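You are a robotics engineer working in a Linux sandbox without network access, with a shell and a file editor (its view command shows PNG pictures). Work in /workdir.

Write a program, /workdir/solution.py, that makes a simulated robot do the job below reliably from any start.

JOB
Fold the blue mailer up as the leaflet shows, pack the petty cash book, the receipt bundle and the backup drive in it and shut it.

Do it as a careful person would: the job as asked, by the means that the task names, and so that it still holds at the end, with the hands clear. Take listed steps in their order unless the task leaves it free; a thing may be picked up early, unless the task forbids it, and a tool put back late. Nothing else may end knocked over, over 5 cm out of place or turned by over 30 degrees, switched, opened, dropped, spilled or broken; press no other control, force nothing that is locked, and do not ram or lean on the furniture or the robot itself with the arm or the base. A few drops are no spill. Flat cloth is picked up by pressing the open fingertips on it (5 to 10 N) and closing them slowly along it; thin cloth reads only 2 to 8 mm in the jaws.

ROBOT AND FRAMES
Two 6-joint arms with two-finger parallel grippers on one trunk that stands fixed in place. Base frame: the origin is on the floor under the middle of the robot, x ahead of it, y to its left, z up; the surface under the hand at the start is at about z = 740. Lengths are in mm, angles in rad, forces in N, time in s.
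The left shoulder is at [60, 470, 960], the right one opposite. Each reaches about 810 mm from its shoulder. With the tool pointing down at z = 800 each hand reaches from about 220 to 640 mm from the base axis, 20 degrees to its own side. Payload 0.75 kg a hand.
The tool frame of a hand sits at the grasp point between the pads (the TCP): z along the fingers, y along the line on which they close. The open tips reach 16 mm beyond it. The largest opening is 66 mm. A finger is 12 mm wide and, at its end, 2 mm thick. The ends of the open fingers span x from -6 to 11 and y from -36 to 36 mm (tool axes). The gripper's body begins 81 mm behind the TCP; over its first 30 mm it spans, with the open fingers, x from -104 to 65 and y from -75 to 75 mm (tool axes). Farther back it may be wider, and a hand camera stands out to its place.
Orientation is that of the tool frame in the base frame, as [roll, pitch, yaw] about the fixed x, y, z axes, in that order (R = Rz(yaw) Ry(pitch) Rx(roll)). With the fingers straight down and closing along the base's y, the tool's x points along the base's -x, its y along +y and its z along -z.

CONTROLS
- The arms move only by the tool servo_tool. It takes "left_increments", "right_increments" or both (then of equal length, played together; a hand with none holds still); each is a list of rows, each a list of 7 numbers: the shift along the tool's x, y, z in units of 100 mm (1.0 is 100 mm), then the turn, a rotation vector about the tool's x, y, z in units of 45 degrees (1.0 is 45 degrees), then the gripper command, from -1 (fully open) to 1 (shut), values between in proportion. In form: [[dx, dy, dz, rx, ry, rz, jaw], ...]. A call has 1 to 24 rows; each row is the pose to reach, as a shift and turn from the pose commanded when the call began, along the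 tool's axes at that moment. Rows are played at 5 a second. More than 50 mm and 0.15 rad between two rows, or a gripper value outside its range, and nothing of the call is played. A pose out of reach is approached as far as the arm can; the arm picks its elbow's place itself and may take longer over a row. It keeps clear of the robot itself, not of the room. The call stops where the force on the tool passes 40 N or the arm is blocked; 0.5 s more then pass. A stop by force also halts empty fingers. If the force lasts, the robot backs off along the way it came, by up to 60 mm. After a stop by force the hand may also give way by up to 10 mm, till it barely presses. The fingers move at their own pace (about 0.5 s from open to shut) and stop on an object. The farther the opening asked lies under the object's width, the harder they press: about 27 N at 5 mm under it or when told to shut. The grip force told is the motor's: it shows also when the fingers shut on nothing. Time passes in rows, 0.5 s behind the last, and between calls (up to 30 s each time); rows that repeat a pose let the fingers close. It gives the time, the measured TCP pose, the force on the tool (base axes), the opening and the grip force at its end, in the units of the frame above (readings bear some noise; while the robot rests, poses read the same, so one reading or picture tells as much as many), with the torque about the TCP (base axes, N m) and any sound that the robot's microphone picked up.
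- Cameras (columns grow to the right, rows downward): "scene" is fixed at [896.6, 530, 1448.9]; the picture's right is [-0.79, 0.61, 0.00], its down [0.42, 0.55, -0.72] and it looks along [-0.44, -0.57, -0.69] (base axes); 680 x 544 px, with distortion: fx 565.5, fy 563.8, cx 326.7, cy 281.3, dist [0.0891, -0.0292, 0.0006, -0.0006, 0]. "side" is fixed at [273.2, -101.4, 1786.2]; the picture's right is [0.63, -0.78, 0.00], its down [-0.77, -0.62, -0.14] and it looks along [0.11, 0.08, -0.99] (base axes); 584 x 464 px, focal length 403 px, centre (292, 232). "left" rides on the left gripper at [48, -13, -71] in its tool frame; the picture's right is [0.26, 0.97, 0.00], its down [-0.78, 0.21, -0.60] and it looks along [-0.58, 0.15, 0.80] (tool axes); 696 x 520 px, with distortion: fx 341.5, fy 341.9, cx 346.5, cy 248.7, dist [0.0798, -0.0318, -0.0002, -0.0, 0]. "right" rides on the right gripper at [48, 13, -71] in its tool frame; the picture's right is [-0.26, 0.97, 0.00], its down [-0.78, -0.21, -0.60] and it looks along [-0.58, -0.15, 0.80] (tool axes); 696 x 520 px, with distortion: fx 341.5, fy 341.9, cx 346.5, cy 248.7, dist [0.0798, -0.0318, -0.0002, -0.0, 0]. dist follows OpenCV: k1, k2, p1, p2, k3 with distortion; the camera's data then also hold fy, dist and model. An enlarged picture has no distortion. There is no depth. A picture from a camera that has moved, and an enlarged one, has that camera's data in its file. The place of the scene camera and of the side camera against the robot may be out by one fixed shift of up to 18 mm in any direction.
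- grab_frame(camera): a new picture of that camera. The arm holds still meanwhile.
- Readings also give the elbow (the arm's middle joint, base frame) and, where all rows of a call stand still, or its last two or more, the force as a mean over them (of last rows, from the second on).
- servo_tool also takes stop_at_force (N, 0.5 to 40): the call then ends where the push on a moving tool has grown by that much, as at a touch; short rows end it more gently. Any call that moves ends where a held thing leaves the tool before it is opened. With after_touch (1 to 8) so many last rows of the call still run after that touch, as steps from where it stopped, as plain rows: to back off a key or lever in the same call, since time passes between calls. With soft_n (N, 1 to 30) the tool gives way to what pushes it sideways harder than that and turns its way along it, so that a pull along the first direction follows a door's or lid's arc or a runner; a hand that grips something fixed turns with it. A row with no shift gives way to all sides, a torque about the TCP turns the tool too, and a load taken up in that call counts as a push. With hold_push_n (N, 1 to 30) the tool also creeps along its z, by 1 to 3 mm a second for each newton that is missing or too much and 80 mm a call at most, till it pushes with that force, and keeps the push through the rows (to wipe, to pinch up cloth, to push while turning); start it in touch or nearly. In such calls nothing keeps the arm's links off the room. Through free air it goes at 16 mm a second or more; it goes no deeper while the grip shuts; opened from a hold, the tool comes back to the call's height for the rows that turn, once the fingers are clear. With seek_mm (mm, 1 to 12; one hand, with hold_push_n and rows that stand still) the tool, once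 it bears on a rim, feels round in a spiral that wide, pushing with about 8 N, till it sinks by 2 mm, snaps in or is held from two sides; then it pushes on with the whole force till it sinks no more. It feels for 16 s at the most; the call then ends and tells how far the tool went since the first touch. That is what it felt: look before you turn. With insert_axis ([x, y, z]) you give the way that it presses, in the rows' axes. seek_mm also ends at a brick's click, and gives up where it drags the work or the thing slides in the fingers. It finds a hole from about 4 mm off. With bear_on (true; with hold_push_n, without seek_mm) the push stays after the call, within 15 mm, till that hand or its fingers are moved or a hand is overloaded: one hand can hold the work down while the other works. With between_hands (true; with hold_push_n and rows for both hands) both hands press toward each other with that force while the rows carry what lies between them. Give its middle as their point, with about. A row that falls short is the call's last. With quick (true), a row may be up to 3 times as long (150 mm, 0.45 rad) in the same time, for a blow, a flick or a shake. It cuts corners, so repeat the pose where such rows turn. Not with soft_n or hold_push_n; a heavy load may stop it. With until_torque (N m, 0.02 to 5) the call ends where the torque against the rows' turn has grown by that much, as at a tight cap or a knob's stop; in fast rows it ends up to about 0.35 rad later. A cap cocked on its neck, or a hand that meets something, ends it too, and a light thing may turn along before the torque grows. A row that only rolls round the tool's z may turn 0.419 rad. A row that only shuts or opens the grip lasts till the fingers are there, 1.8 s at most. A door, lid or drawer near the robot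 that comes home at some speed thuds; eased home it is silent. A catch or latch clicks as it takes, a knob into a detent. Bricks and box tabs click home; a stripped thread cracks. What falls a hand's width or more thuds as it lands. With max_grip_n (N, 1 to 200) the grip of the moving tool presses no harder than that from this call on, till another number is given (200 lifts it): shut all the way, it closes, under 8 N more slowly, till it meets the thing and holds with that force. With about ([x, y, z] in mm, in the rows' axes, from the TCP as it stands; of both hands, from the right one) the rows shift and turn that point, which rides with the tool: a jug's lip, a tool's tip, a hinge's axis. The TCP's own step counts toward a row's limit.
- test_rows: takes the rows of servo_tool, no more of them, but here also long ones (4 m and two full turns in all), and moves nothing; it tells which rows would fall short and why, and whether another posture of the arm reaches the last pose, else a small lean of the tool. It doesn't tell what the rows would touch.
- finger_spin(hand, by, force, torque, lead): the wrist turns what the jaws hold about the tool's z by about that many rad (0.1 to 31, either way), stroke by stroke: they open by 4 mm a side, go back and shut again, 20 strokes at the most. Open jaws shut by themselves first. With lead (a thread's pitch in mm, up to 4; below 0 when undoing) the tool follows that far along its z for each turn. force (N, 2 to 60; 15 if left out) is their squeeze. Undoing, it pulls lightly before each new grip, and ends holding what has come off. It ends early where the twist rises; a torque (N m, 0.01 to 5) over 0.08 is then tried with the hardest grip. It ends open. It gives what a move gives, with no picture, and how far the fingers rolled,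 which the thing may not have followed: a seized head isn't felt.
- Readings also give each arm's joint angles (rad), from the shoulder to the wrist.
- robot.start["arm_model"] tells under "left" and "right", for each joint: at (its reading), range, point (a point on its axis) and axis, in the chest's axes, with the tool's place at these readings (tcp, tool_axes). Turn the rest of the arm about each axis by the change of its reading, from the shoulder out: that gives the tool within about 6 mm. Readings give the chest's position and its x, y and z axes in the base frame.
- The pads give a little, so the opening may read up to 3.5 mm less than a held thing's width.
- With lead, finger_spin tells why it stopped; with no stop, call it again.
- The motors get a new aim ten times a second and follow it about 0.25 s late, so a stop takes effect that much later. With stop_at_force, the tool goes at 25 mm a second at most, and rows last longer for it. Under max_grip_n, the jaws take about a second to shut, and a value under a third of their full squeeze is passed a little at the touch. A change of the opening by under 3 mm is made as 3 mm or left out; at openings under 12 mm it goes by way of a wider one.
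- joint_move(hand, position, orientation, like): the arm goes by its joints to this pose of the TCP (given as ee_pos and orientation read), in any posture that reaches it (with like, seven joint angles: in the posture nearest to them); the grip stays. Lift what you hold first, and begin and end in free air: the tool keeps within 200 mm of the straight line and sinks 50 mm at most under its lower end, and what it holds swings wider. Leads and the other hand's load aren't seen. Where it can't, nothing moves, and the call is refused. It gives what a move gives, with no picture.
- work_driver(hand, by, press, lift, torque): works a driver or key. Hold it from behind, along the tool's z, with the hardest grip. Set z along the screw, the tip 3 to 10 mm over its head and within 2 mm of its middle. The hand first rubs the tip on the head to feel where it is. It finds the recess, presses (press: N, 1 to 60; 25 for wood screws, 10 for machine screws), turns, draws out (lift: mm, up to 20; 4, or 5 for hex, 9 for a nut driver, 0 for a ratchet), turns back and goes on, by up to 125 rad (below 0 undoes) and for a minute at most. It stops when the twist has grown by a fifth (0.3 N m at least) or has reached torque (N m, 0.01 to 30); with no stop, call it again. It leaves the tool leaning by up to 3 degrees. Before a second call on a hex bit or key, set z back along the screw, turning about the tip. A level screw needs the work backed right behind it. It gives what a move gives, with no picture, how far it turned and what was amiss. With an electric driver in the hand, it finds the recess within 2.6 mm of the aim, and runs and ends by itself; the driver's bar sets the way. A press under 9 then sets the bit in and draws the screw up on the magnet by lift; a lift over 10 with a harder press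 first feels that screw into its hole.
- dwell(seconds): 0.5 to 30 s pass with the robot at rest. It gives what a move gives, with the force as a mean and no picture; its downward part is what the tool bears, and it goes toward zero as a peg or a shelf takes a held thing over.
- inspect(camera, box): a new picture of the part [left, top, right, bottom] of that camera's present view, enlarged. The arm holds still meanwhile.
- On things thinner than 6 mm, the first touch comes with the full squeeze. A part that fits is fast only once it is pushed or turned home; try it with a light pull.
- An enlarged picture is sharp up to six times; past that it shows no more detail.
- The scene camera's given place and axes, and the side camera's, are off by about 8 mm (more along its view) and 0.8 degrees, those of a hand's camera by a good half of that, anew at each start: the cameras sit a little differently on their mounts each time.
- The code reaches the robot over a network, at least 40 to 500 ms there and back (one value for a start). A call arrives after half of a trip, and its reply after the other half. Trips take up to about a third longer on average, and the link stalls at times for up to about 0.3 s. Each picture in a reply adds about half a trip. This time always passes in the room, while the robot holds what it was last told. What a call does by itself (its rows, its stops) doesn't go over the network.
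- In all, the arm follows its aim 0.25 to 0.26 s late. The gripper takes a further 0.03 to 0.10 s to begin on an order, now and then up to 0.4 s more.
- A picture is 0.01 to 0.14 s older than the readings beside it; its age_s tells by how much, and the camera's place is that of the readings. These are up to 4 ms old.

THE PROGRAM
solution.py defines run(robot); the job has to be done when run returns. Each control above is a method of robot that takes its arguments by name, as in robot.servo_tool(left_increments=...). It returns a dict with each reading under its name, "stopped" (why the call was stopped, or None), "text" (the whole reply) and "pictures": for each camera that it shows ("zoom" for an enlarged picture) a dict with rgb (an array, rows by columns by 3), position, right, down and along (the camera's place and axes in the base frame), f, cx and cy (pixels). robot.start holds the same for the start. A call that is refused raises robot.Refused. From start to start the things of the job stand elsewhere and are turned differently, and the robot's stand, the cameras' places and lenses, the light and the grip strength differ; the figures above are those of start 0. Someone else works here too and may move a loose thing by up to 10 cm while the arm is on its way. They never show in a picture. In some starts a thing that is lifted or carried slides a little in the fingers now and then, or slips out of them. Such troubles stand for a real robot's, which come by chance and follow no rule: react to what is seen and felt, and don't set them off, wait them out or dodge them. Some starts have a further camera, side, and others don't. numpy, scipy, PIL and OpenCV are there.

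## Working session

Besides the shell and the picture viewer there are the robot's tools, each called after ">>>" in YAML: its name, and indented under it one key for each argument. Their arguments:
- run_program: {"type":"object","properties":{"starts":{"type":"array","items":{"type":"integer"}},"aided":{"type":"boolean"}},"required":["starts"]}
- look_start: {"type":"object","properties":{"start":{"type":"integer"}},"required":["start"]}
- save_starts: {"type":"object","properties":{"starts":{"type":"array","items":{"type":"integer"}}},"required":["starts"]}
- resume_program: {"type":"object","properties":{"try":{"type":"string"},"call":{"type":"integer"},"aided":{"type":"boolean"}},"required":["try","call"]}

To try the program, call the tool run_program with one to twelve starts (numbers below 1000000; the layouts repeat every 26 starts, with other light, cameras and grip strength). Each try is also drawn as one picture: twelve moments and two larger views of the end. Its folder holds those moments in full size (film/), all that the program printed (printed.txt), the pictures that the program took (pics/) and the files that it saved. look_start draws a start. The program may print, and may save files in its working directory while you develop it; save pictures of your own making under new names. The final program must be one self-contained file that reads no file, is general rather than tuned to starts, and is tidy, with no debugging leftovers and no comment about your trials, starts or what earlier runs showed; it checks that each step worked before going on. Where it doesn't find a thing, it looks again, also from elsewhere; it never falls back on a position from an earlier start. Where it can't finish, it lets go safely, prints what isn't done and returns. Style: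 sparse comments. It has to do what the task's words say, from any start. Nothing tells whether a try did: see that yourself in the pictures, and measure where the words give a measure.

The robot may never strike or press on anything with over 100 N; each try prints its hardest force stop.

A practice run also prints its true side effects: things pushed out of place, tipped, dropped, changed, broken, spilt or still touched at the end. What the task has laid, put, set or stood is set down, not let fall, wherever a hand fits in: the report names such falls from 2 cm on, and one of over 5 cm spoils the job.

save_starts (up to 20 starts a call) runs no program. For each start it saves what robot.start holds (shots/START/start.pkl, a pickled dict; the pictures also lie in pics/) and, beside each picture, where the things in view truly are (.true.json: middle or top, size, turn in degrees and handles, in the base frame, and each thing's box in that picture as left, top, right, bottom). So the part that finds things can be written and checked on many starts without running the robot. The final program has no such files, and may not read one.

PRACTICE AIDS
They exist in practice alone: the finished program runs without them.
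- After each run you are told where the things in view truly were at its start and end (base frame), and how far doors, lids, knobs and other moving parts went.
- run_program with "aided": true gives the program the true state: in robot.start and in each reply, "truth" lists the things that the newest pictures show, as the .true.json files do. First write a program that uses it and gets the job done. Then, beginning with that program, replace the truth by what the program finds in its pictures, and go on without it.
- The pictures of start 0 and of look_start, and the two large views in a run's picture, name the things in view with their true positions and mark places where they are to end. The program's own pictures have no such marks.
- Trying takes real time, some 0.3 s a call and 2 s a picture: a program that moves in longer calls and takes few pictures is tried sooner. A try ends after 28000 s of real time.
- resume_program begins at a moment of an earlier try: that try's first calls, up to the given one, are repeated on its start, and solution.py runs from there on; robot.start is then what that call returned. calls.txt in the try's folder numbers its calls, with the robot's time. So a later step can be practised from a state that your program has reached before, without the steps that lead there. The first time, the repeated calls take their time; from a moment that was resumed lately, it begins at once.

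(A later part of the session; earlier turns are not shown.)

```bash
cd /workdir; sed -n 1,420p src/h_job.py
```

```text
# ---------------------------------------------------------------- the job

FIRST_PLACE, WORK_PLACE = vec(325, 10, 3), vec(405, 0, 0)
LETTER = {1: 'L', -1: 'R'}
SQUEEZES = (2, 3.5, 5, 2, 3.5, 6.5)
# fingertip place, heading, tilt, spin: for looking at the mailer (in its frame) and at the table (in the base frame)
VANTAGE = {'front': ((-47, 285, 190), -80, 25, -80), 'middle': ((50, 285, 190), -100, 25, -100),
           'back': ((133, 285, 190), -80, 25, -80), 'high': ((-86, 201, 287), -52, 37, -52)}
LOOKOUTS = [((255, 430, 990), 0, 0, 0), ((430, 300, 990), 0, 12, 0), ((330, 135, 1000), -90, 8, 0)]
# the leading fingertip's ways round a side flap: v, z, tilt of the tool, gap of the jaws
ROLL = [(222, 37, 48, 0), (197, 63, 48, 0), (169, 86, 48, 0), (140, 100, 44, 20), (112, 103, 38, 52), (88, 99, 34, 64),
        (68, 86, 24, 64), (58, 68, 12, 64), (60, 52, 4, 62), (68, 36, 0, 55)]
RAISE_OUTER = [(222, 37, 48, 0), (197, 63, 48, 0), (169, 88, 48, 0), (135, 106, 48, 0), (100, 110, 48, 0), (76, 102, 48, 0)]
BREAK_TOP = [(180, 36, 52, 0), (150, 42, 52, 0), (130, 56, 52, 0), (116, 66, 50, 0), (115, 86, 48, 16), (101, 89, 46, 30),
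             (94, 81, 42, 36), (92, 67, 34, 38), (92, 56, 26, 36), (95, 45, 22, 36)]
GATHER_CURLED = [(138, 78, 55, 58), (112, 86, 48, 58), (87, 88, 42, 56), (62, 80, 28, 52), (62, 62, 13, 47), (64, 48, 4, 46),
                 (69, 35, 0, 46)]


def within_reach(s, point, spin=None):
    """A fingertip pose at a point of the base frame, leaning from the shoulder as far as the reach asks."""
    dx, dy = point[:2] - vec(60, 470 * s)
    heading = np.degrees(np.arctan2(dy, dx))
    tilt = np.interp(np.hypot(dx, dy), [525, 620, 700, 750], [6, 23, 40, 55])
    R = attitude(heading, tilt, heading if spin is None else spin)
    return frame(R, point - R @ TIP)


def polar(r, angle, behind=0.0):
    """A point `r` along a panel that stands at `angle`, and `behind` its middle plane: (along the flat, off it)."""
    return vec(r * cosd(angle) + behind * sind(angle), r * sind(angle) - behind * cosd(angle))


def leaned(T, degrees):
    """The pose swung about the jaws' line at the fingertips, which draws the gripper's body back."""
    R = turn(Y, -degrees)
    return T @ frame(R, TIP - R @ TIP)


def leaning(du, dv):
    """Heading and tilt of fingers that go that far along u and v for each mm down."""
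    return np.degrees([np.arctan2(dv, du), np.arctan(np.hypot(du, dv))])


def stages(a, b, step):
    return np.linspace(a, b, max(1, int(np.ceil(abs(b - a) / step))) + 1)


class Bench:
    """What is known of the mailer and the things, and the ways of looking, holding and backing off."""

    def __init__(self, robot):
        self.rig = Rig(robot)
        self.place = None
        self.angles = dict.fromkeys(CREASES, 0.0)
        self.doubts = {}
        self.locked = set()
        self.items = {}
        self.holding = {}
        self.vantage = {}
        self.troubled = False

    # ---- poses in the box's frame, given for the left hand and mirrored for the right

    def ground(self, place=None):
        x, y, yaw = self.place if place is None else place
        return frame(turn(Z, yaw), (x, y, TABLE))

    def at(self, s, point, heading, tilt, spin, finger=0.0):
        """Tool pose with `point` at the fingertips' middle, or `finger` mm from it along the jaws' line."""
        return self.ground() @ hand_pose(s, vec(*point), heading, tilt, spin) @ frame(None, (0, -s * finger, 0))

    def clamp(self, s, panel, angles, point, slant, flipped=False):
        """Tool pose with the jaws across a flap at a point of the flat blank; `slant` turns the fingers toward +u."""
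        z, y = vec(sind(slant), -s * cosd(slant), 0), Z * s * (1 if flipped else -1)
        R = np.c_[np.cross(y, z), y, z]
        F = panel_frames(shift(self.ground(), Z * 2.1), {**self.angles, **angles})[panel]
        return F @ frame(R, vec(point[0], s * point[1], 0) - R @ TIP)

    def near(self, s, spin=-45):
        return self.at(s, (-50, 205, 140), -90, 15, spin)

    def stand_by(self, *sides, vantage='front'):
        self.rig.swing({HAND[s]: [(self.at(s, *VANTAGE[vantage]), OPEN)] for s in sides})
        self.vantage.update(dict.fromkeys(sides, vantage))

    def look_out(self, hands, n=0):
        self.rig.swing({h: [(hand_pose(SIDE[h], *LOOKOUTS[n]), OPEN)] for h in hands})

    # ---- looking

    def expect(self, spread=15, **angles):
        self.angles.update(angles)
        self.doubts.update(dict.fromkeys(angles, spread))

    def views(self):
        frames = panel_frames(on_table(*self.place), self.angles)
        points = np.vstack([apply(frames[name], np.pad(p[3], ((0, 0), (0, 1)))) for name, p in PANELS.items()])
        points = np.vstack([points + d for d in block((-35, 35), (-35, 35), (0, 35))])
        return [self.rig.zoom(c, points) for c in self.rig.fixed] + [self.rig.look(h) for h in HANDS]

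    def observe(self):
        """Finds the mailer's place and angles; where that is unclear, the free hands look from elsewhere too."""
        rig, views = self.rig, self.views()
        state = np.r_[self.place, [self.angles[name] for name in CREASES]]
        spreads = np.r_[3, 3, 1, [0.1 if name in self.locked else self.doubts.get(name, 2 + 2 * (abs(self.angles[name]) > 3))
                                  for name in CREASES]]
        needed = np.r_[40, [4 * (name in self.doubts and name[:3] != 'top') for name in CREASES]]
        free = [s for s in (1, -1) if s not in self.holding]
        others = [v for v in ('high', 'middle', 'front') if v != self.vantage.get(free[0])]
        for vantage in (*others[:2], None):
            best, found, shown = track(views, state, spreads)
            if found[0] < 0.45 * shown[0]:
                views += [rig.look(c) for c in rig.fixed]
                best, found, shown = track(views, state, spreads, far=True)
                state[:3] = best[:3]
            self.place, clear = best[:3], found >= np.maximum(needed, 0.45 * shown * (needed > 0))
            if clear.all() or not vantage:
                break
            with suppress(Failed):
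                self.stand_by(*free, vantage=vantage)
            views += [rig.look(HAND[s]) for s in free]
        if found[0] < 0.3 * shown[0]:
            raise Failed('the mailer was not seen clearly')
        self.angles.update(zip(CREASES, best[3:]))
        self.doubts = {}

    def locate(self, names):
        """Finds things on the table, from one lookout after the other; gives those that were not found."""
        rig, views = self.rig, []
        for n in range(len(LOOKOUTS) + 1):
            views += [rig.look(c) for c in (*rig.fixed, *HANDS)]
            found = {name: find_item(name, views, (500, 0), (300, 620)) for name in names}
            self.items.update({name: place for name, (score, place) in found.items() if score > 0.47})
            names = [name for name in names if found[name][0] < (0.56 if n < len(LOOKOUTS) else 0.47)]
            if not names or n == len(LOOKOUTS):
                return names
            self.look_out(HANDS, n)

    def find(self, *names):
        missing = self.locate(names)
        if missing:
            raise Failed(f'the {missing[0]} was not found')

    # ---- trying and backing off

    def see_to(self, what, done, action, settings):
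        """Acts with one setting after the other, until the pictures show that it has worked."""
        for setting in settings:
            if done():
                return
            try:
                action(setting)
            except Failed as trouble:
                print(f'Trouble with {what}: {trouble}')
                self.recover()
            self.observe()
        if not done():
            raise Failed(f'{what} did not succeed')

    def recover(self):
        self.troubled = True
        self.doubts = {name: 20 for name in CREASES if name not in self.locked and abs(self.angles[name]) > 3}
        for _ in range(3):
            self.back_off()
            with suppress(Failed):
                return self.stand_by(1, -1)

    def back_off(self):
        """Frees the card and draws the hands back the way that their fingers point."""
        rig = self.rig
        for s in sorted((1, -1), key=lambda s: s in self.holding):
            h = HAND[s]
            with suppress(Failed):
                rig.relax(h)
                gripping = rig.jaw[h] > jaw_for(30) and rig.width(h) > 0.8
                rig.grip(h, jaw_for(rig.width(h) + 30) if gripping else rig.jaw[h])
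                if s in self.holding:
                    self.lift_off([h], 20)
            with suppress(Failed):
                rig.go(h, rig.pose(h) @ frame(None, -65 * Z), step=15)
            with suppress(Failed):
                rig.go(h, shift(rig.pose(h), Z * max(TABLE + 140 - rig.tip(h)[2], 10)), step=20)
        self.holding = {}

    # ---- pressing and dragging

    def press_on(self, poses, force):
        """Sets shut fingertips down from just above and bears on what lies under them."""
        self.rig.move({h: [shift(T, Z * 13)] for h, T in poses.items()})
        self.rig.move({h: [T] for h, T in poses.items()}, step=3)
        self.rig.press({h: -force * Z for h in poses})

    def lift_off(self, hands, height):
        rig = self.rig
        rig.relax(*hands)
        rig.move({h: [shift(rig.goal[h], Z * z) for z in (4, 12, height)] for h in hands}, step=25)

    def drag(self, paths, force, step):
        self.rig.swing({h: [(shift(path[0], Z * 70), SHUT)] for h, path in paths.items()})
        self.press_on({h: path[0] for h, path in paths.items()}, force)
        self.rig.move({h: path[1:] for h, path in paths.items()}, step=step)
        self.lift_off(list(paths), 70)

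    def hold(self, s, point, angles, force):
        """One fingertip holds the blank down while the other hand works."""
        if self.holding.get(s) != point:
            self.let_go()
            h, T = HAND[s], self.at(s, (*point, 1), *angles)
            self.rig.swing({h: [(self.near(s, np.clip(angles[2], -150, 60)), SHUT), shift(T, Z * 95)]})
            self.holding[s] = point
            self.press_on({h: T}, force)
            self.observe()

    def let_go(self, vantage='front'):
        for s in list(self.holding):
            self.lift_off([HAND[s]], 110)
            self.stand_by(s, vantage=vantage)
            del self.holding[s]


class Job(Bench):

    def get_ready(self):
        self.place = calibrate(self.rig)
        self.clear_table()

    def clear_table(self):
        """Slides the three things aside, within easy reach and out of the blank's way."""
        self.find(*THINGS)
        spots = {}
        for s in (1, -1):
            names = sorted((n for n in THINGS if s * (self.items[n][1] - self.place[1]) > 0), key=lambda n: self.items[n][0])
            for name, x in zip(names, (285, 435, 560)[len(names) == 1:]):
                spots[name] = s, vec(x, np.clip(0.75 * self.place[1] + 470 * s, -480, 480))
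        for _ in range(8):
            paths, names = {}, []
            for name, (s, spot) in spots.items():
                here = self.items[name][:2]
                if HAND[s] not in paths and np.linalg.norm(here - spot) > 35:
                    via = spot + (20, -120 * s) if here[0] > 480 and s * (spot[1] - here[1]) > 150 else (here + spot) / 2
                    points = np.vstack([np.linspace(here, via, 4), np.linspace(via, spot, 4)[1:]])
                    paths[HAND[s]] = [within_reach(s, vec(*p, TABLE + THICK - 1)) for p in points]
                    names.append(name)
            if not paths:
                return
            try:
                self.drag(paths, 4, 12)
            except Failed as trouble:
                print(f'Trouble with sliding things aside: {trouble}')
                self.back_off()
            self.look_out(paths)
            self.find(*THINGS)
        raise Failed('the things could not be slid aside')

    def shift_blank(self, target, limits, point, spin):
        def slide(_):
            self.let_go()
            places = np.linspace(self.place, target + np.clip(target - self.place, (-3, -7, -3), (3, 7, 3)), 5)
            self.drag({HAND[s]: [within_reach(s, apply(self.ground(p), (point[0], s * point[1], 1)), p[2] + s * spin)
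                                 for p in places] for s in (1, -1)}, 7, 7)
            self.place = target
            self.stand_by(1, -1)
        self.see_to('sliding the blank into place', lambda: np.linalg.norm((self.place - target) / limits) < 1, slide, range(5))

    def keep_in_place(self):
        """Slides the mailer back by its flat side flaps where it has wandered; more exactly after trouble."""
        if max(self.angles['outerL'], self.angles['outerR']) < 8:
            self.shift_blank(WORK_PLACE, (11, 15, 4) if self.troubled else (16, 24, 6.5), (-15, 160), -140)
        self.troubled = False

    # ---- getting a flap off the table

    def pry(self, s, u, root, length, end, squeeze):
        """Lifts a flap by a light pressure on its edge, so that its crease keeps it off the table."""
        def tip(r, z):
            return self.at(s, (u, root + r + 6, z), -90, 7, 0, 33)
        rig, h = self.rig, HAND[s]
        inward = -1.15 * s * (squeeze - 2) * self.ground()[:3, 1]
        rig.swing({h: [(tip(length, 75), OPEN)]})
        rig.go(h, tip(length, 10))
        rig.settle(h, tries=2)
        rig.go(h, tip(length, -2), step=2)
        table = rig.pose(h)[2, 3] - tip(length, 0)[2, 3]
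        rig.relax(h, lift=0.1)
        rig.grip(h, SHUT, 2)
        rig.go(h, tip(length, table - 2), step=2)
        rig.press({h: inward - 6 * Z}, rows=1)
        if squeeze > 2:
            rig.grip(h, SHUT, squeeze)
        self.note('squeezed', h)
        rig.load[h] = inward
        rig.go(h, *[tip(*(polar(length, a) + (0, table))) for a in stages(0, end, 7)], step=3)
        self.note('pried', h)
        rig.wait(4)
        rig.grip(h, OPEN)
        rig.load[h] = np.zeros(3)
        rig.go(h, shift(rig.goal[h], Z * 30))

    def catch(self, h, T, angle):
        """Slides the lower open finger under a flap that stands at `angle` and shuts the jaws on it."""
        rig, above = self.rig, shift(T, Z * np.clip(60 * sind(angle) - 10, 0, 6))
        outside = shift(above, -45 * unit(T[:3, 2] * (1, 1, 0)))
        rig.swing({h: [(shift(outside, Z * 70), OPEN)]})
        rig.go(h, outside, step=20)
        rig.settle(h, tries=3)
        rig.go(h, above, step=6)
        rig.go(h, (above, jaw_for(45)), (T, jaw_for(16)))
        rig.grip(h, SHUT)
        self.note('caught', h)
        if rig.width(h) < 0.8:
            raise Failed('the jaws missed the flap')

    def slip_off(self, *hands):
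        rig = self.rig
        rig.move({h: [(rig.goal[h], jaw_for(34))] * 2 + [rig.goal[h] @ frame(None, -70 * Z)] for h in hands}, step=20)

    # ---- front and back walls

    def pry_wing(self, squeeze):
        self.hold(-1, (185, 45), (-50, 22, -60), 22)
        self.pry(1, 208, 97, 60.5, 36 if self.angles['wingL'] < 6 else 44, squeeze)
        self.expect(wingL=max(self.angles['wingL'], 12))
        self.stand_by(1, vantage='back')

    def start_back_wall(self, enough):
        def grip(wall, wing):
            return self.clamp(1, 'wingL', {'back': wall, 'lid': 0, 'wingL': wing}, (185, 135), slant, flipped=True)
        rig, begin = self.rig, self.angles['back'] * (self.angles['back'] > 8)
        if not begin:
            self.shift_blank(FIRST_PLACE, (11, 18, 7.5), (100, 135), -15)
        self.see_to('lifting a wing', lambda: self.angles['wingL'] > enough or begin, self.pry_wing, (5, 3.5, 6.5, 2, 5))
        self.hold(-1, (-28, 65), (-35, 13, -90), 20)
        for slant in (-15, -11, -7, -3):
            if rig.reaches('left', shift(grip(begin, 44), vec(12, 45, 70))):
                break
        rig.swing({'left': [self.at(1, (170, 210, 120), -100, 25, -100)]})
        self.catch('left', grip(begin, 44), self.angles['wingL'] + begin)
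        rig.go('left', *[grip(a, 44 - 0.35 * a) for a in stages(begin, 112, 8)], step=10)
        rig.wait(5)
        self.note('top', 'left')
        rig.go('left', *[grip(a, 5) for a in stages(112, 68, 8)], step=14)
        self.slip_off('left')
        self.expect(back=52, wingL=16)
        self.stand_by(1)
        self.let_go()

    def hold_middle(self):
        self.hold(-1, (24, 40), (-90, 22, 100), 24)

    def pry_ear(self, squeeze):
        self.keep_in_place()
        self.hold_middle()
        self.pry(1, -96, 105, 62.5, 45, squeeze)
        self.expect(earFL=20)
        self.stand_by(1)

    def start_front_wall(self, enough):
        def grip(wall, ear):
            return self.clamp(1, 'earFL', {'front': wall, 'earFL': ear}, (-103, 143), 15)
        begin = self.angles['front'] * (self.angles['front'] > 8)
        self.see_to('lifting an ear', lambda: self.angles['earFL'] > enough or begin, self.pry_ear, SQUEEZES)
        self.hold_middle()
        self.catch('left', grip(begin, 44), self.angles['earFL'] + begin)
        self.rig.go('left', *[grip(a, 44 + 0.18 * a) for a in stages(begin, 64, 8)], step=10)
        self.rig.wait(4)
        self.note('top', 'left')
        self.rig.go('left', grip(52, 48), grip(42, 42), step=14)
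        self.slip_off('left')
        self.expect(front=35, earFL=32)
        self.stand_by(1)

    def flatten_ear(self, end):
        def tip(a, above=3):
            F = panel_frames(frame(None, Z * 2.1), {**self.angles, 'earFL': a})['earFL']
            return self.at(1, apply(F, (-104, 153, above)), -90, 12, -20)
        rig = self.rig
        self.hold_middle()
        rig.swing({'left': [(shift(tip(40), Z * 70), SHUT)]})
        rig.go('left', tip(self.angles['earFL'], 14), tip(end), step=8)
        rig.wait(4)
        self.note('flat', 'left')
        rig.go('left', shift(tip(10), Z * 70), step=20)
        self.expect(earFL=8, front=self.angles['front'] - 7)
        self.stand_by(1)

    def crease_front_wall(self, end):
        def tip(a):
            lean, below = np.interp(a, [14, 45, 100, 150], [6, 12, 5, 0]), np.interp(a, [14, 60], [14, 11])
            r, z = polar(68.7, a, 1.4) - (below * np.tan(np.radians(lean + 4)) + np.interp(a, [25, 60], [4, 0]), below)
            if a > 70:
                r, z = polar(57, a, 2)
            return self.at(1, (-66.5 - r, 38, z + 2), *leaning(*np.tan(np.radians([lean, -15]))), 90, 33)
        rig = self.rig
        self.keep_in_place()
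        self.hold_middle()
        rig.press({'right': -13 * Z}, rows=2)  # an ear may lever the floor up on its way over the side flap
        begin = min(self.angles['front'], 75)
        outside = shift(tip(begin), -11 * self.ground()[:3, 0])
        rig.swing({'left': [(self.near(1, 30), OPEN), shift(outside, Z * 60)]})
        rig.go('left', outside, step=15)
        rig.go('left', *[tip(a) for a in stages(begin, end, 14)], step=7)
        rig.settle('left', tries=1)
        rig.wait(5)
        self.note('front held', 'left')
        rig.go('left', *[tip(a) for a in stages(end, 76, 20)], shift(tip(76), Z * 60), step=15)
        self.expect(front=88, earFL=-22, earFR=-22)
        rig.swing({'left': [self.near(1)]})
        self.stand_by(1, vantage='middle')

    def push_back_wall(self, s, end, seconds):
        def rod(a, v=84):
            behind, *angles = (np.interp(a, [100, 150], ends) for ends in ((6, 2.5), (-100, -135), (65, 36), (-100, -90)))
            u, z = polar(76, a, behind)
            return self.at(s, (66.5 + u, v, z + 2), *angles)
        rig, h, begin = self.rig, HAND[s], np.interp(self.angles['back'], [0, 55, 70, 80], [-8, 47, 54, 64])
        rig.swing({h: [(self.at(s, (20, 250, 140), -100, 40, -100), SHUT), shift(rod(begin, 220), Z * 50)]})
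        rig.go(h, rod(begin, 190), rod(begin, 120))
```

```bash
cd /workdir; sed -n 420,799p src/h_job.py; cat src/z_run.py
```

```text
        rig.go(h, rod(begin, 190), rod(begin, 120))
        rig.go(h, rod(begin), *[rod(a) for a in stages(begin, end, 11)[1:]], step=7)
        if seconds:
            rig.settle(h, tries=2)
            rig.wait(seconds)
        self.note('back held', h)
        rig.go(h, *[rod(a) for a in stages(end, 74, 15)], rod(74, 215), step=15)
        self.expect(back=88)
        self.stand_by(s)

    def crease_back_wall(self, end):
        self.keep_in_place()
        self.hold(-1, (-20, 160), (-90, 40, -120), 20)
        self.push_back_wall(1, end, 5)
        self.expect(earBL=-20, earBR=-20, wingL=18)

    def raise_walls(self):
        angles = self.angles
        self.observe()
        self.see_to('lifting the back wall', lambda: angles['back'] > 38, self.start_back_wall, (7.5, 11, 11, 7.5))
        self.shift_blank(WORK_PLACE, (11, 15, 5), (-10, 140), -75)
        self.mark('pose2')
        self.see_to('lifting the front wall', lambda: angles['front'] > 22, self.start_front_wall, (12, 18, 18, 12))
        self.see_to('flattening an ear', lambda: angles['earFL'] < 16, self.flatten_ear, (-12, -16, -20))
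        self.mark('frontstart')
        self.see_to('folding the front wall', lambda: angles['front'] > 84, self.crease_front_wall, (155, 157, 160, 165))
        self.mark('front')
        self.see_to('folding the back wall', lambda: angles['back'] > 85, self.crease_back_wall, (156, 160, 164, 168))

    # ---- ears and side walls

    def hold_floor(self, s):
        self.hold(s, (-12, 55), (-90, 10, -180), 20)

    def crease_ear(self, s, k, end):
        """Pushes a front (k = -1) or back (k = 1) ear round into the box."""
        def tip(a):
            v, u = polar(52, a, 5)
            if k < 0:
                angles = np.interp(a, [-20, 15, 35, 80], [-84, -76, -76, -88]), 47, np.interp(a, [-20, 15], [-45, -60])
            else:
                angles = np.interp(a, [0, 55, 105, 143], [-110, -88, -88, -75]), 54, np.interp(a, [105, 143], [0, 10])
            return self.at(s, (k * (66.5 - u), 105 + v, 25), *angles)
        rig, h, name = self.rig, HAND[s], 'ear' + 'FB'[k > 0] + LETTER[s]
        self.keep_in_place()
        self.hold_floor(-s)
        begin = min(self.angles[name], 70) - (20 if k > 0 else 26)
        outside = tip(begin) @ frame(None, (-45 if k > 0 else -25) * Z)
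        rig.swing({h: [(shift(outside, Z * 60), SHUT)]})
        rig.go(h, outside, tip(begin))
        rig.go(h, *[tip(a) for a in stages(begin, end, 15)[1:]], step=7)
        rig.settle(h, tries=1)
        rig.wait(5)
        self.note(name + ' held', h)
        rig.go(h, *[tip(a) for a in stages(end, 70, 20)], tip(70) @ frame(None, -70 * Z), step=15)
        self.expect(**{name: 86})
        self.stand_by(s)

    def fold_ears(self, sides=(1, -1)):
        for s in sides:
            for k in (-1, 1):
                self.see_to('folding an ear', lambda: self.angles['ear' + 'FB'[k > 0] + LETTER[s]] > 78,
                            lambda end: self.crease_ear(s, k, end), (148, 155, 160))

    def square_walls(self, s):
        """Nudges both walls upright: where they lean out, the ears stand too high for the side wall to roll over."""
        def tip(u, z=58):
            return self.at(s, (u, 50, z), -90, 10, 0)
        rig, h = self.rig, HAND[s]
        self.hold_floor(-s)
        self.push_back_wall(s, 91, 0)
        rig.swing({h: [(tip(-102, 105), SHUT)]})
        rig.go(h, tip(-102))
        rig.go(h, tip(-88), tip(-73), step=5)
        self.note('front nudged', h)
        rig.go(h, tip(-98), tip(-98, 105), step=15)
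        self.expect(6, front=88)
        self.stand_by(s)

    def side_angles(self, s):
        return [self.angles[name + LETTER[s]] for name in ('outer', 'top', 'inner')]

    def pry_side(self, s, squeeze):
        self.hold_floor(-s)
        self.pry(s, -12, 184.2, 67.3, 55, squeeze)
        self.expect(20, **{'top' + LETTER[s]: 12, 'inner' + LETTER[s]: 12})
        self.stand_by(s)

    def jaws(self, s, *way, shut=False):
        lean = 16 - np.clip(0.55 * s * self.place[2], 0, 4.5)  # keeps the wrist from passing straight
        return [(leaned(self.at(s, (-22, v, z), -90, tilt, 0, -gap / 2), lean), SHUT if shut else jaw_for(gap))
                for v, z, tilt, gap in way]

    def begin_way(self, s, way):
        rig, h, (v, z, tilt, gap) = self.rig, HAND[s], way[0]
        rig.swing({h: self.jaws(s, (v + 4 + 45 * (self.side_angles(s)[0] > 25), z + 60, tilt, gap))})
        rig.go(h, *self.jaws(s, way[0]), step=15)
        rig.settle(h, tries=1)
        rig.go(h, *self.jaws(s, *way[1:]), step=6)

    def one_pass(self, s):
        return False

    def curl_side(self, s):
        """The leading fingertip raises the side flap and curls it over the ears, until it hangs between the jaws."""
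        rig, h, (outer, top, inner) = self.rig, HAND[s], self.side_angles(s)
        if outer > 25 and top + inner > 65:
            return self.begin_way(s, GATHER_CURLED)
        if outer < 35:
            flat = panel_frames(frame(None, Z * 2.1), self.angles)['inner' + LETTER[s]]
            v, z = max(apply(flat, [(0, s * 184.2, 0), (0, s * 251.5, 0)])[:, 1:] * (s, 1), key=lambda p: p[0])
            under = [(v + out, max(z - 18, 5), 48, 0) for out in (16, 0) if v > 225]
            if self.one_pass(s):
                return self.begin_way(s, under + [p for p in ROLL if p[0] < v + 30])
            self.begin_way(s, under + [p for p in RAISE_OUTER if p[0] < v + 30])
            rig.wait(4)
            self.note('outer held', h)
            rig.go(h, *self.jaws(s, (110, 114, 48, 0), (150, 106, 48, 0), (194, 80, 48, 0), BREAK_TOP[0]), step=15)
            self.note('outer free', h)
            rig.go(h, *self.jaws(s, *BREAK_TOP[1:6]), step=6)
            self.note('ridge', h)
            rig.go(h, *self.jaws(s, *BREAK_TOP[6:]), step=6)
        else:
            self.begin_way(s, BREAK_TOP)
        rig.wait(3.5)
        self.note('top held', h)
        rig.go(h, *self.jaws(s, (77, 53, 16, 46), (64, 54, 8, 60), (60, 52, 4, 62), (68, 36, 0, 55)), step=6)

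    def roll_side(self, s):
        """Curls the flap, pinches it and rocks its tabs into their slots; then presses the wall home from above."""
        rig, h = self.rig, HAND[s]
        self.hold_floor(-s)
        self.curl_side(s)
        rig.go(h, *self.jaws(s, (77, 22, -2, 47), (80, 7, -2, 44)), step=6)
        self.note('roll', h)
        rig.go(h, *self.jaws(s, (81, 9, -3, 36), (82, 12, -3, 31), (100, 12, -3, 0), (103, 13, 0, 0), *[(105, 15, 2, 0)] * 2), step=3)
        self.note('pinched', h)
        for tilt, outward, down in ((-8, 3, 10), (-13, 6, 15), (-14, 12, 22)):
            if rig.clicks < 2:
                rig.press({h: s * outward * self.ground()[:3, 1] - down * Z}, rows=2)
                rig.go(h, *self.jaws(s, *[(100.5, 14 + tilt / 4, tilt, 5.5 - tilt)] * 3, shut=True), step=3)
                self.note('rocked', h)
        rig.press({h: np.zeros(3)}, rows=2)
        rig.grip(h, jaw_for(rig.width(h) + 16))
        rig.go(h, *self.jaws(s, (88, 20, 0, 34), (88, 90, 0, 34), (103, 90, 0, 0)), step=15)
        self.note('let go', h)
        self.press_on({h: leaned(self.at(s, (-5, 103, 73), -90, 0, 0), 25)}, 25)
        self.note('pressed', h)
        self.lift_off([h], 50)
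        self.expect(50, **{name + LETTER[s]: 90 for name in ('outer', 'top', 'inner')})
        self.stand_by(s)

    def fold_side(self, s):
        def standing():
            outer, top, inner = self.side_angles(s)
            return outer > 80 and top + inner > 160

        def attempt(n):
            if not standing():
                self.rig.clicks = 0
                self.keep_in_place()
                self.fold_ears([s])
                self.hold_floor(-s)
                with suppress(Failed):
                    self.see_to('squaring the walls', lambda: min(self.angles['front'], self.angles['back']) > 86 or n,
                                self.square_walls, [s])
                self.see_to('flattening a wing', lambda: self.angles['wing' + k] < 7,
                            lambda end: self.turn_wings([s], end, -2), (-18, -24, -30))
                self.see_to('lifting a side flap', lambda: sum(self.side_angles(s)) > 15,
                            lambda squeeze: self.pry_side(s, squeeze), SQUEEZES)
                self.mark('pried' + k)
            self.roll_side(s)
        k = LETTER[s]
        self.see_to('rolling a side wall in', lambda: standing() and self.rig.clicks >= 2, attempt, range(4))
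        self.locked |= {name + k for name in ('earF', 'earB', 'outer', 'top', 'inner')}
        self.angles.update(dict.fromkeys(self.locked, 90.0))

    # ---- packing

    def take(self, name, s):
        """Grips a thing across its width and lifts it a little; gives the pose in which it was gripped."""
        def grasp(z):
            x, y, yaw = self.items[name]
            return hand_pose(s, vec(x, s * y, TABLE + z), 0, 0, wrap(s * yaw + 45, 180) - 45)
        rig, h = self.rig, HAND[s]
        rig.swing({h: [(grasp(115) @ frame(None, 30 * X), OPEN)]})
        score, place = find_item(name, [rig.look(h)], self.items[name][:2], (30, 30))
        if score < 0.45:
            raise Failed(f'the {name} is not where it was')
        self.items[name] = place
        rig.swing({h: [grasp(60)]})
        rig.go(h, grasp(28))
        rig.settle(h)
        rig.go(h, grasp(4), step=6)
        rig.grip(h, SHUT, 20)
        self.note('gripped', h)
        if not self.carries(h):
            rig.grip(h, OPEN)
            raise Failed(f'the jaws missed the {name}')
        rig.go(h, grasp(30), step=10)
        return grasp(4)

    def carries(self, h):
        return 45 < self.rig.width(h) < 61

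    def put_in(self, name, again):
        """Lays a thing on those in the box; tells whether it is in there."""
        def over(z, v=12):
            return self.at(s, (np.interp(z, [40, 62], [-9, -22]), v, z), 0, 0, -90)
        if again and self.in_box(name):
            return True
        s = 1 if self.items[name][1] > self.place[1] else -1
        rig, h, floor = self.rig, HAND[s], CARD + THINGS.index(name) * THICK + 4
        origin = self.take(name, s)
        try:
            rig.swing({h: [over(30, 260), over(100, 200)]})
            if not self.carries(h):
                raise Failed(f'the {name} slipped')
            rig.go(h, over(100), over(62), over(floor + 14), step=22)
            rig.settle(h, within=2, tries=1)
            rig.go(h, over(floor - 2), step=4)
        except Failed:
            if self.carries(h):
                rig.go(h, shift(rig.pose(h), Z * (TABLE + 110 - rig.tip(h)[2])))
                rig.swing({h: [over(110, 260), shift(origin, Z * 30)]})
                rig.go(h, origin, step=6)
            rig.grip(h, OPEN)
            raise
        self.note('set', h)
        set_down = self.carries(h)
        rig.grip(h, jaw_for(64))
        rig.go(h, over(max(floor + 14, 40)), over(62), over(100), over(115, 150), step=22)
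        self.stand_by(s)
        return set_down

    def in_box(self, name):
        """Looks for a thing that has moved or slipped: on the table, and then among those in the box."""
        if not self.locate([name]):
            return np.all(np.abs(apply(inv(self.ground()), (*self.items[name][:2], TABLE))[:2]) < (HALF_U, HALF_V))
        top = TABLE + CARD + THICK * (THINGS.index(name) + 1)
        if find_item(name, [self.rig.look(c) for c in (*self.rig.fixed, *HANDS)], self.place[:2], (45, 75), top)[0] < 0.33:
            raise Failed(f'the {name} was not found')
        return True

    def pack(self, name):
        results = [False]
        self.let_go()
        self.see_to(f'packing the {name}', lambda: results[-1], lambda n: results.append(self.put_in(name, n)), range(5))

    # ---- the lid

    def turn_wings(self, sides, end, rest):
        """Clamps lid wings, holds them at `end` until the creases have set, and lets go at `rest`."""
        def grip(s, a):
            return self.clamp(s, 'wing' + LETTER[s], {'wing' + LETTER[s]: a}, (220, 137), -53)
        rig, hands = self.rig, [HAND[s] for s in sides]
        if any(s in self.holding for s in sides):
            self.let_go()
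        begin = {s: self.angles['wing' + LETTER[s]] for s in sides}
        rig.swing({HAND[s]: [(shift(self.near(s), Z * 60), jaw_for(50)), grip(s, begin[s]) @ frame(None, -70 * Z)] for s in sides})
        rig.move({HAND[s]: [grip(s, begin[s]), (grip(s, begin[s]), SHUT), grip(s, begin[s])] for s in sides}, step=15)
        self.note('wings', *hands)
        count = len(stages(begin[sides[0]], end, 9))
        rig.move({HAND[s]: [grip(s, a) for a in np.linspace(begin[s], end, count)] for s in sides}, step=12)
        rig.wait(4)
        self.note('wings held', *hands)
        rig.move({HAND[s]: [grip(s, a) for a in stages(end, rest, 12)] for s in sides}, step=15)
        self.slip_off(*hands)
        self.expect(**{'wing' + LETTER[s]: rest for s in sides})
        self.stand_by(*sides)

    def crease_wings(self, end):
        """Pinches each wing against the lid."""
        def jaws(s, a, out=0):
            v, u = polar(45, a, 2)
            gap = (u + 2) / 0.95 + np.interp(a, [50, 90, 110], [16, 4, 0]) if a > 50 else 54
            lean = (lid[0] - 66.5) * 1.0
            return self.at(s, (66.5 + lean - u, 97 + v + out, lid[2]), -108, 65, -108, -gap / 2), jaw_for(gap)
        rig, sides = self.rig, (1, -1)
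        lid = apply(panel_frames(frame(None, Z * 2.1), self.angles)['lid'], (214, 0, 0))
        begin = min(self.angles['wingL'], self.angles['wingR'], 85) - 12
        rig.swing({HAND[s]: [jaws(s, begin, 70)] for s in sides})
        rig.move({HAND[s]: [jaws(s, begin, 10)] for s in sides})
        rig.move({HAND[s]: [jaws(s, a) for a in stages(begin, end, 12)] for s in sides}, step=5)
        rig.wait(6)
        self.note('wings pinched', *HANDS)
        rig.move({HAND[s]: [jaws(s, a) for a in stages(end, 80, 20)] + [jaws(s, 80, 100)] for s in sides}, step=12)
        self.expect(wingL=93, wingR=93)
        self.stand_by(1, -1, vantage='high')

    def fold_wings(self):
        def short(enough):
            return [s for s in (1, -1) if self.angles['wing' + LETTER[s]] < enough]
        self.see_to('turning the wings', lambda: not short(38), lambda _: self.turn_wings(short(38), 92, 54), range(3))
        self.mark('wings0')
        self.see_to('folding the wings', lambda: not short(86), self.crease_wings, (157, 162, 166))

    def hold_wall(self):
        """The right hand lays both open fingertips on its side wall, clear of the lid."""
        if not self.holding:
            T = self.at(-1, (0, 104, 76), -90, 70, -90)
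            self.rig.swing({'right': [(shift(T, self.ground()[:3, :3] @ vec(0, -25, 50)), OPEN)]})
            self.rig.go('right', shift(T, Z * 13))
            self.rig.settle('right', tries=3)
            self.holding[-1] = (0, 104)
            self.press_on({'right': T}, 13)
            self.observe()

    def fold_tuck(self, end):
        def grip(a):
            return self.clamp(1, 'tuck', {'lid': self.angles['lid'] - min(self.lid_angle(), 0), 'tuck': a}, (310, 50), -60)
        self.hold_wall()
        rig, begin = self.rig, self.angles['tuck']
        rig.swing({'left': [(shift(self.near(1), Z * 170), OPEN), grip(begin) @ frame(None, -60 * Z)]})
        rig.go('left', grip(begin), (grip(begin), SHUT), grip(begin), step=15)
        self.note('tuck gripped', 'left')
        rig.go('left', *[grip(a) for a in stages(begin, end, 9)], step=12)
        rig.wait(4)
        self.note('tuck held', *HANDS)
        rig.go('left', *[grip(a) for a in stages(end, 0.58 * end, 12)], step=15)
        self.slip_off('left')
        self.expect(tuck=0.58 * end)
        self.stand_by(1, vantage='high')

    def lid_angle(self):
        return self.angles['back'] + self.angles['lid'] - 90

    def shut_lid(self, force):
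        """One finger steers the tuck flap in behind the front wall while the other presses the lid down."""
        def astride(lid, tuck, above=0):
            z, u = polar(LID, lid) + polar(40, lid + tuck, 1.4)
            lean = np.interp(lid, [30, 65], [0, 22])
            gap = np.clip((40 * sind(tuck) + 1.4) / cosd(lid - lean), np.interp(lid, [20, 45], [64, 44]), 64)
            angles = leaning(np.tan(np.radians(lean)), np.interp(lid, [0, 45], [-0.8, -0.1]))
            return self.at(1, (66.5 - u, 5, 70.2 + z + above), *angles, -90, -gap / 2), jaw_for(gap)

        def on_lid(lid, r=100, lean=0, above=0):
            z, u = polar(r, lid, 1.4)
            return self.at(1, (66.5 - u, 5, 70.2 + z + above), *leaning(np.tan(np.radians(lean)), -0.1), -90, 33), OPEN
        rig = self.rig
        self.hold_wall()
        lid, tuck = self.lid_angle(), self.angles['tuck']
        if lid < 66:
            over, jaw = astride(lid, tuck, 45)
            rig.swing({'left': [(shift(over, Y * 130), jaw), over]})
            rig.go('left', astride(lid, tuck, 12))
            way = [(lid + t * (55 - lid), np.interp(t, [0, 0.55, 0.82, 1], [tuck + 4, max(tuck + 4, 76), 92, 112]))
                   for t in np.linspace(0, 1, 12)]
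            rig.go('left', *[astride(*p) for p in way], step=6)
            rig.settle('left', tries=1)
            self.note('tuck over', *HANDS)
            rig.go('left', astride(60, 113), astride(65, 113), astride(70, 110), step=3)
            self.note('tuck in', *HANDS)
            rig.go('left', on_lid(70, 86, 14), step=4)
            lid = 71
        else:
            rig.swing({'left': [on_lid(lid, above=60)]})
            rig.go('left', on_lid(lid, above=12))
        rig.go('left', *[on_lid(a) for a in stages(lid, 91, 5)], step=4)
        self.note('down', *HANDS)
        rig.press({'left': -force * Z})
        rig.wait(5)
        self.note('pressed', 'left')
        self.lift_off(['left'], 80)
        self.expect(30, lid=90)
        self.angles['tuck'] = 90
        self.stand_by(1, vantage='high')

    def close(self):
        self.see_to('folding the tuck flap', lambda: self.angles['tuck'] > 45, self.fold_tuck, (100, 108, 115))
        self.mark('tuck')
        self.see_to('shutting the lid', lambda: self.lid_angle() > 86, self.shut_lid, (12, 16, 20, 20))
        self.let_go('high')

    def steps(self):
        return [('making room', self.get_ready), ('raising the front and back walls', self.raise_walls),
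                ('folding the ears in', self.fold_ears), ('rolling the right side in', lambda: self.fold_side(-1)),
                ('rolling the left side in', lambda: self.fold_side(1)),
                *[(f'packing the {name}', lambda name=name: self.pack(name)) for name in THINGS],
                ('folding the wings', self.fold_wings), ('shutting the lid', self.close)]


def run(robot):
    job = Job(robot)
    steps = job.steps()
    for n, (_, step) in enumerate(steps):
        try:
            step()
        except Failed as trouble:
            job.back_off()
            print(f'Stopped: {trouble}. Not done: ' + ', '.join(what for what, _ in steps[n:]) + '.')
            return
    print('The mailer is folded, packed and shut.')
```

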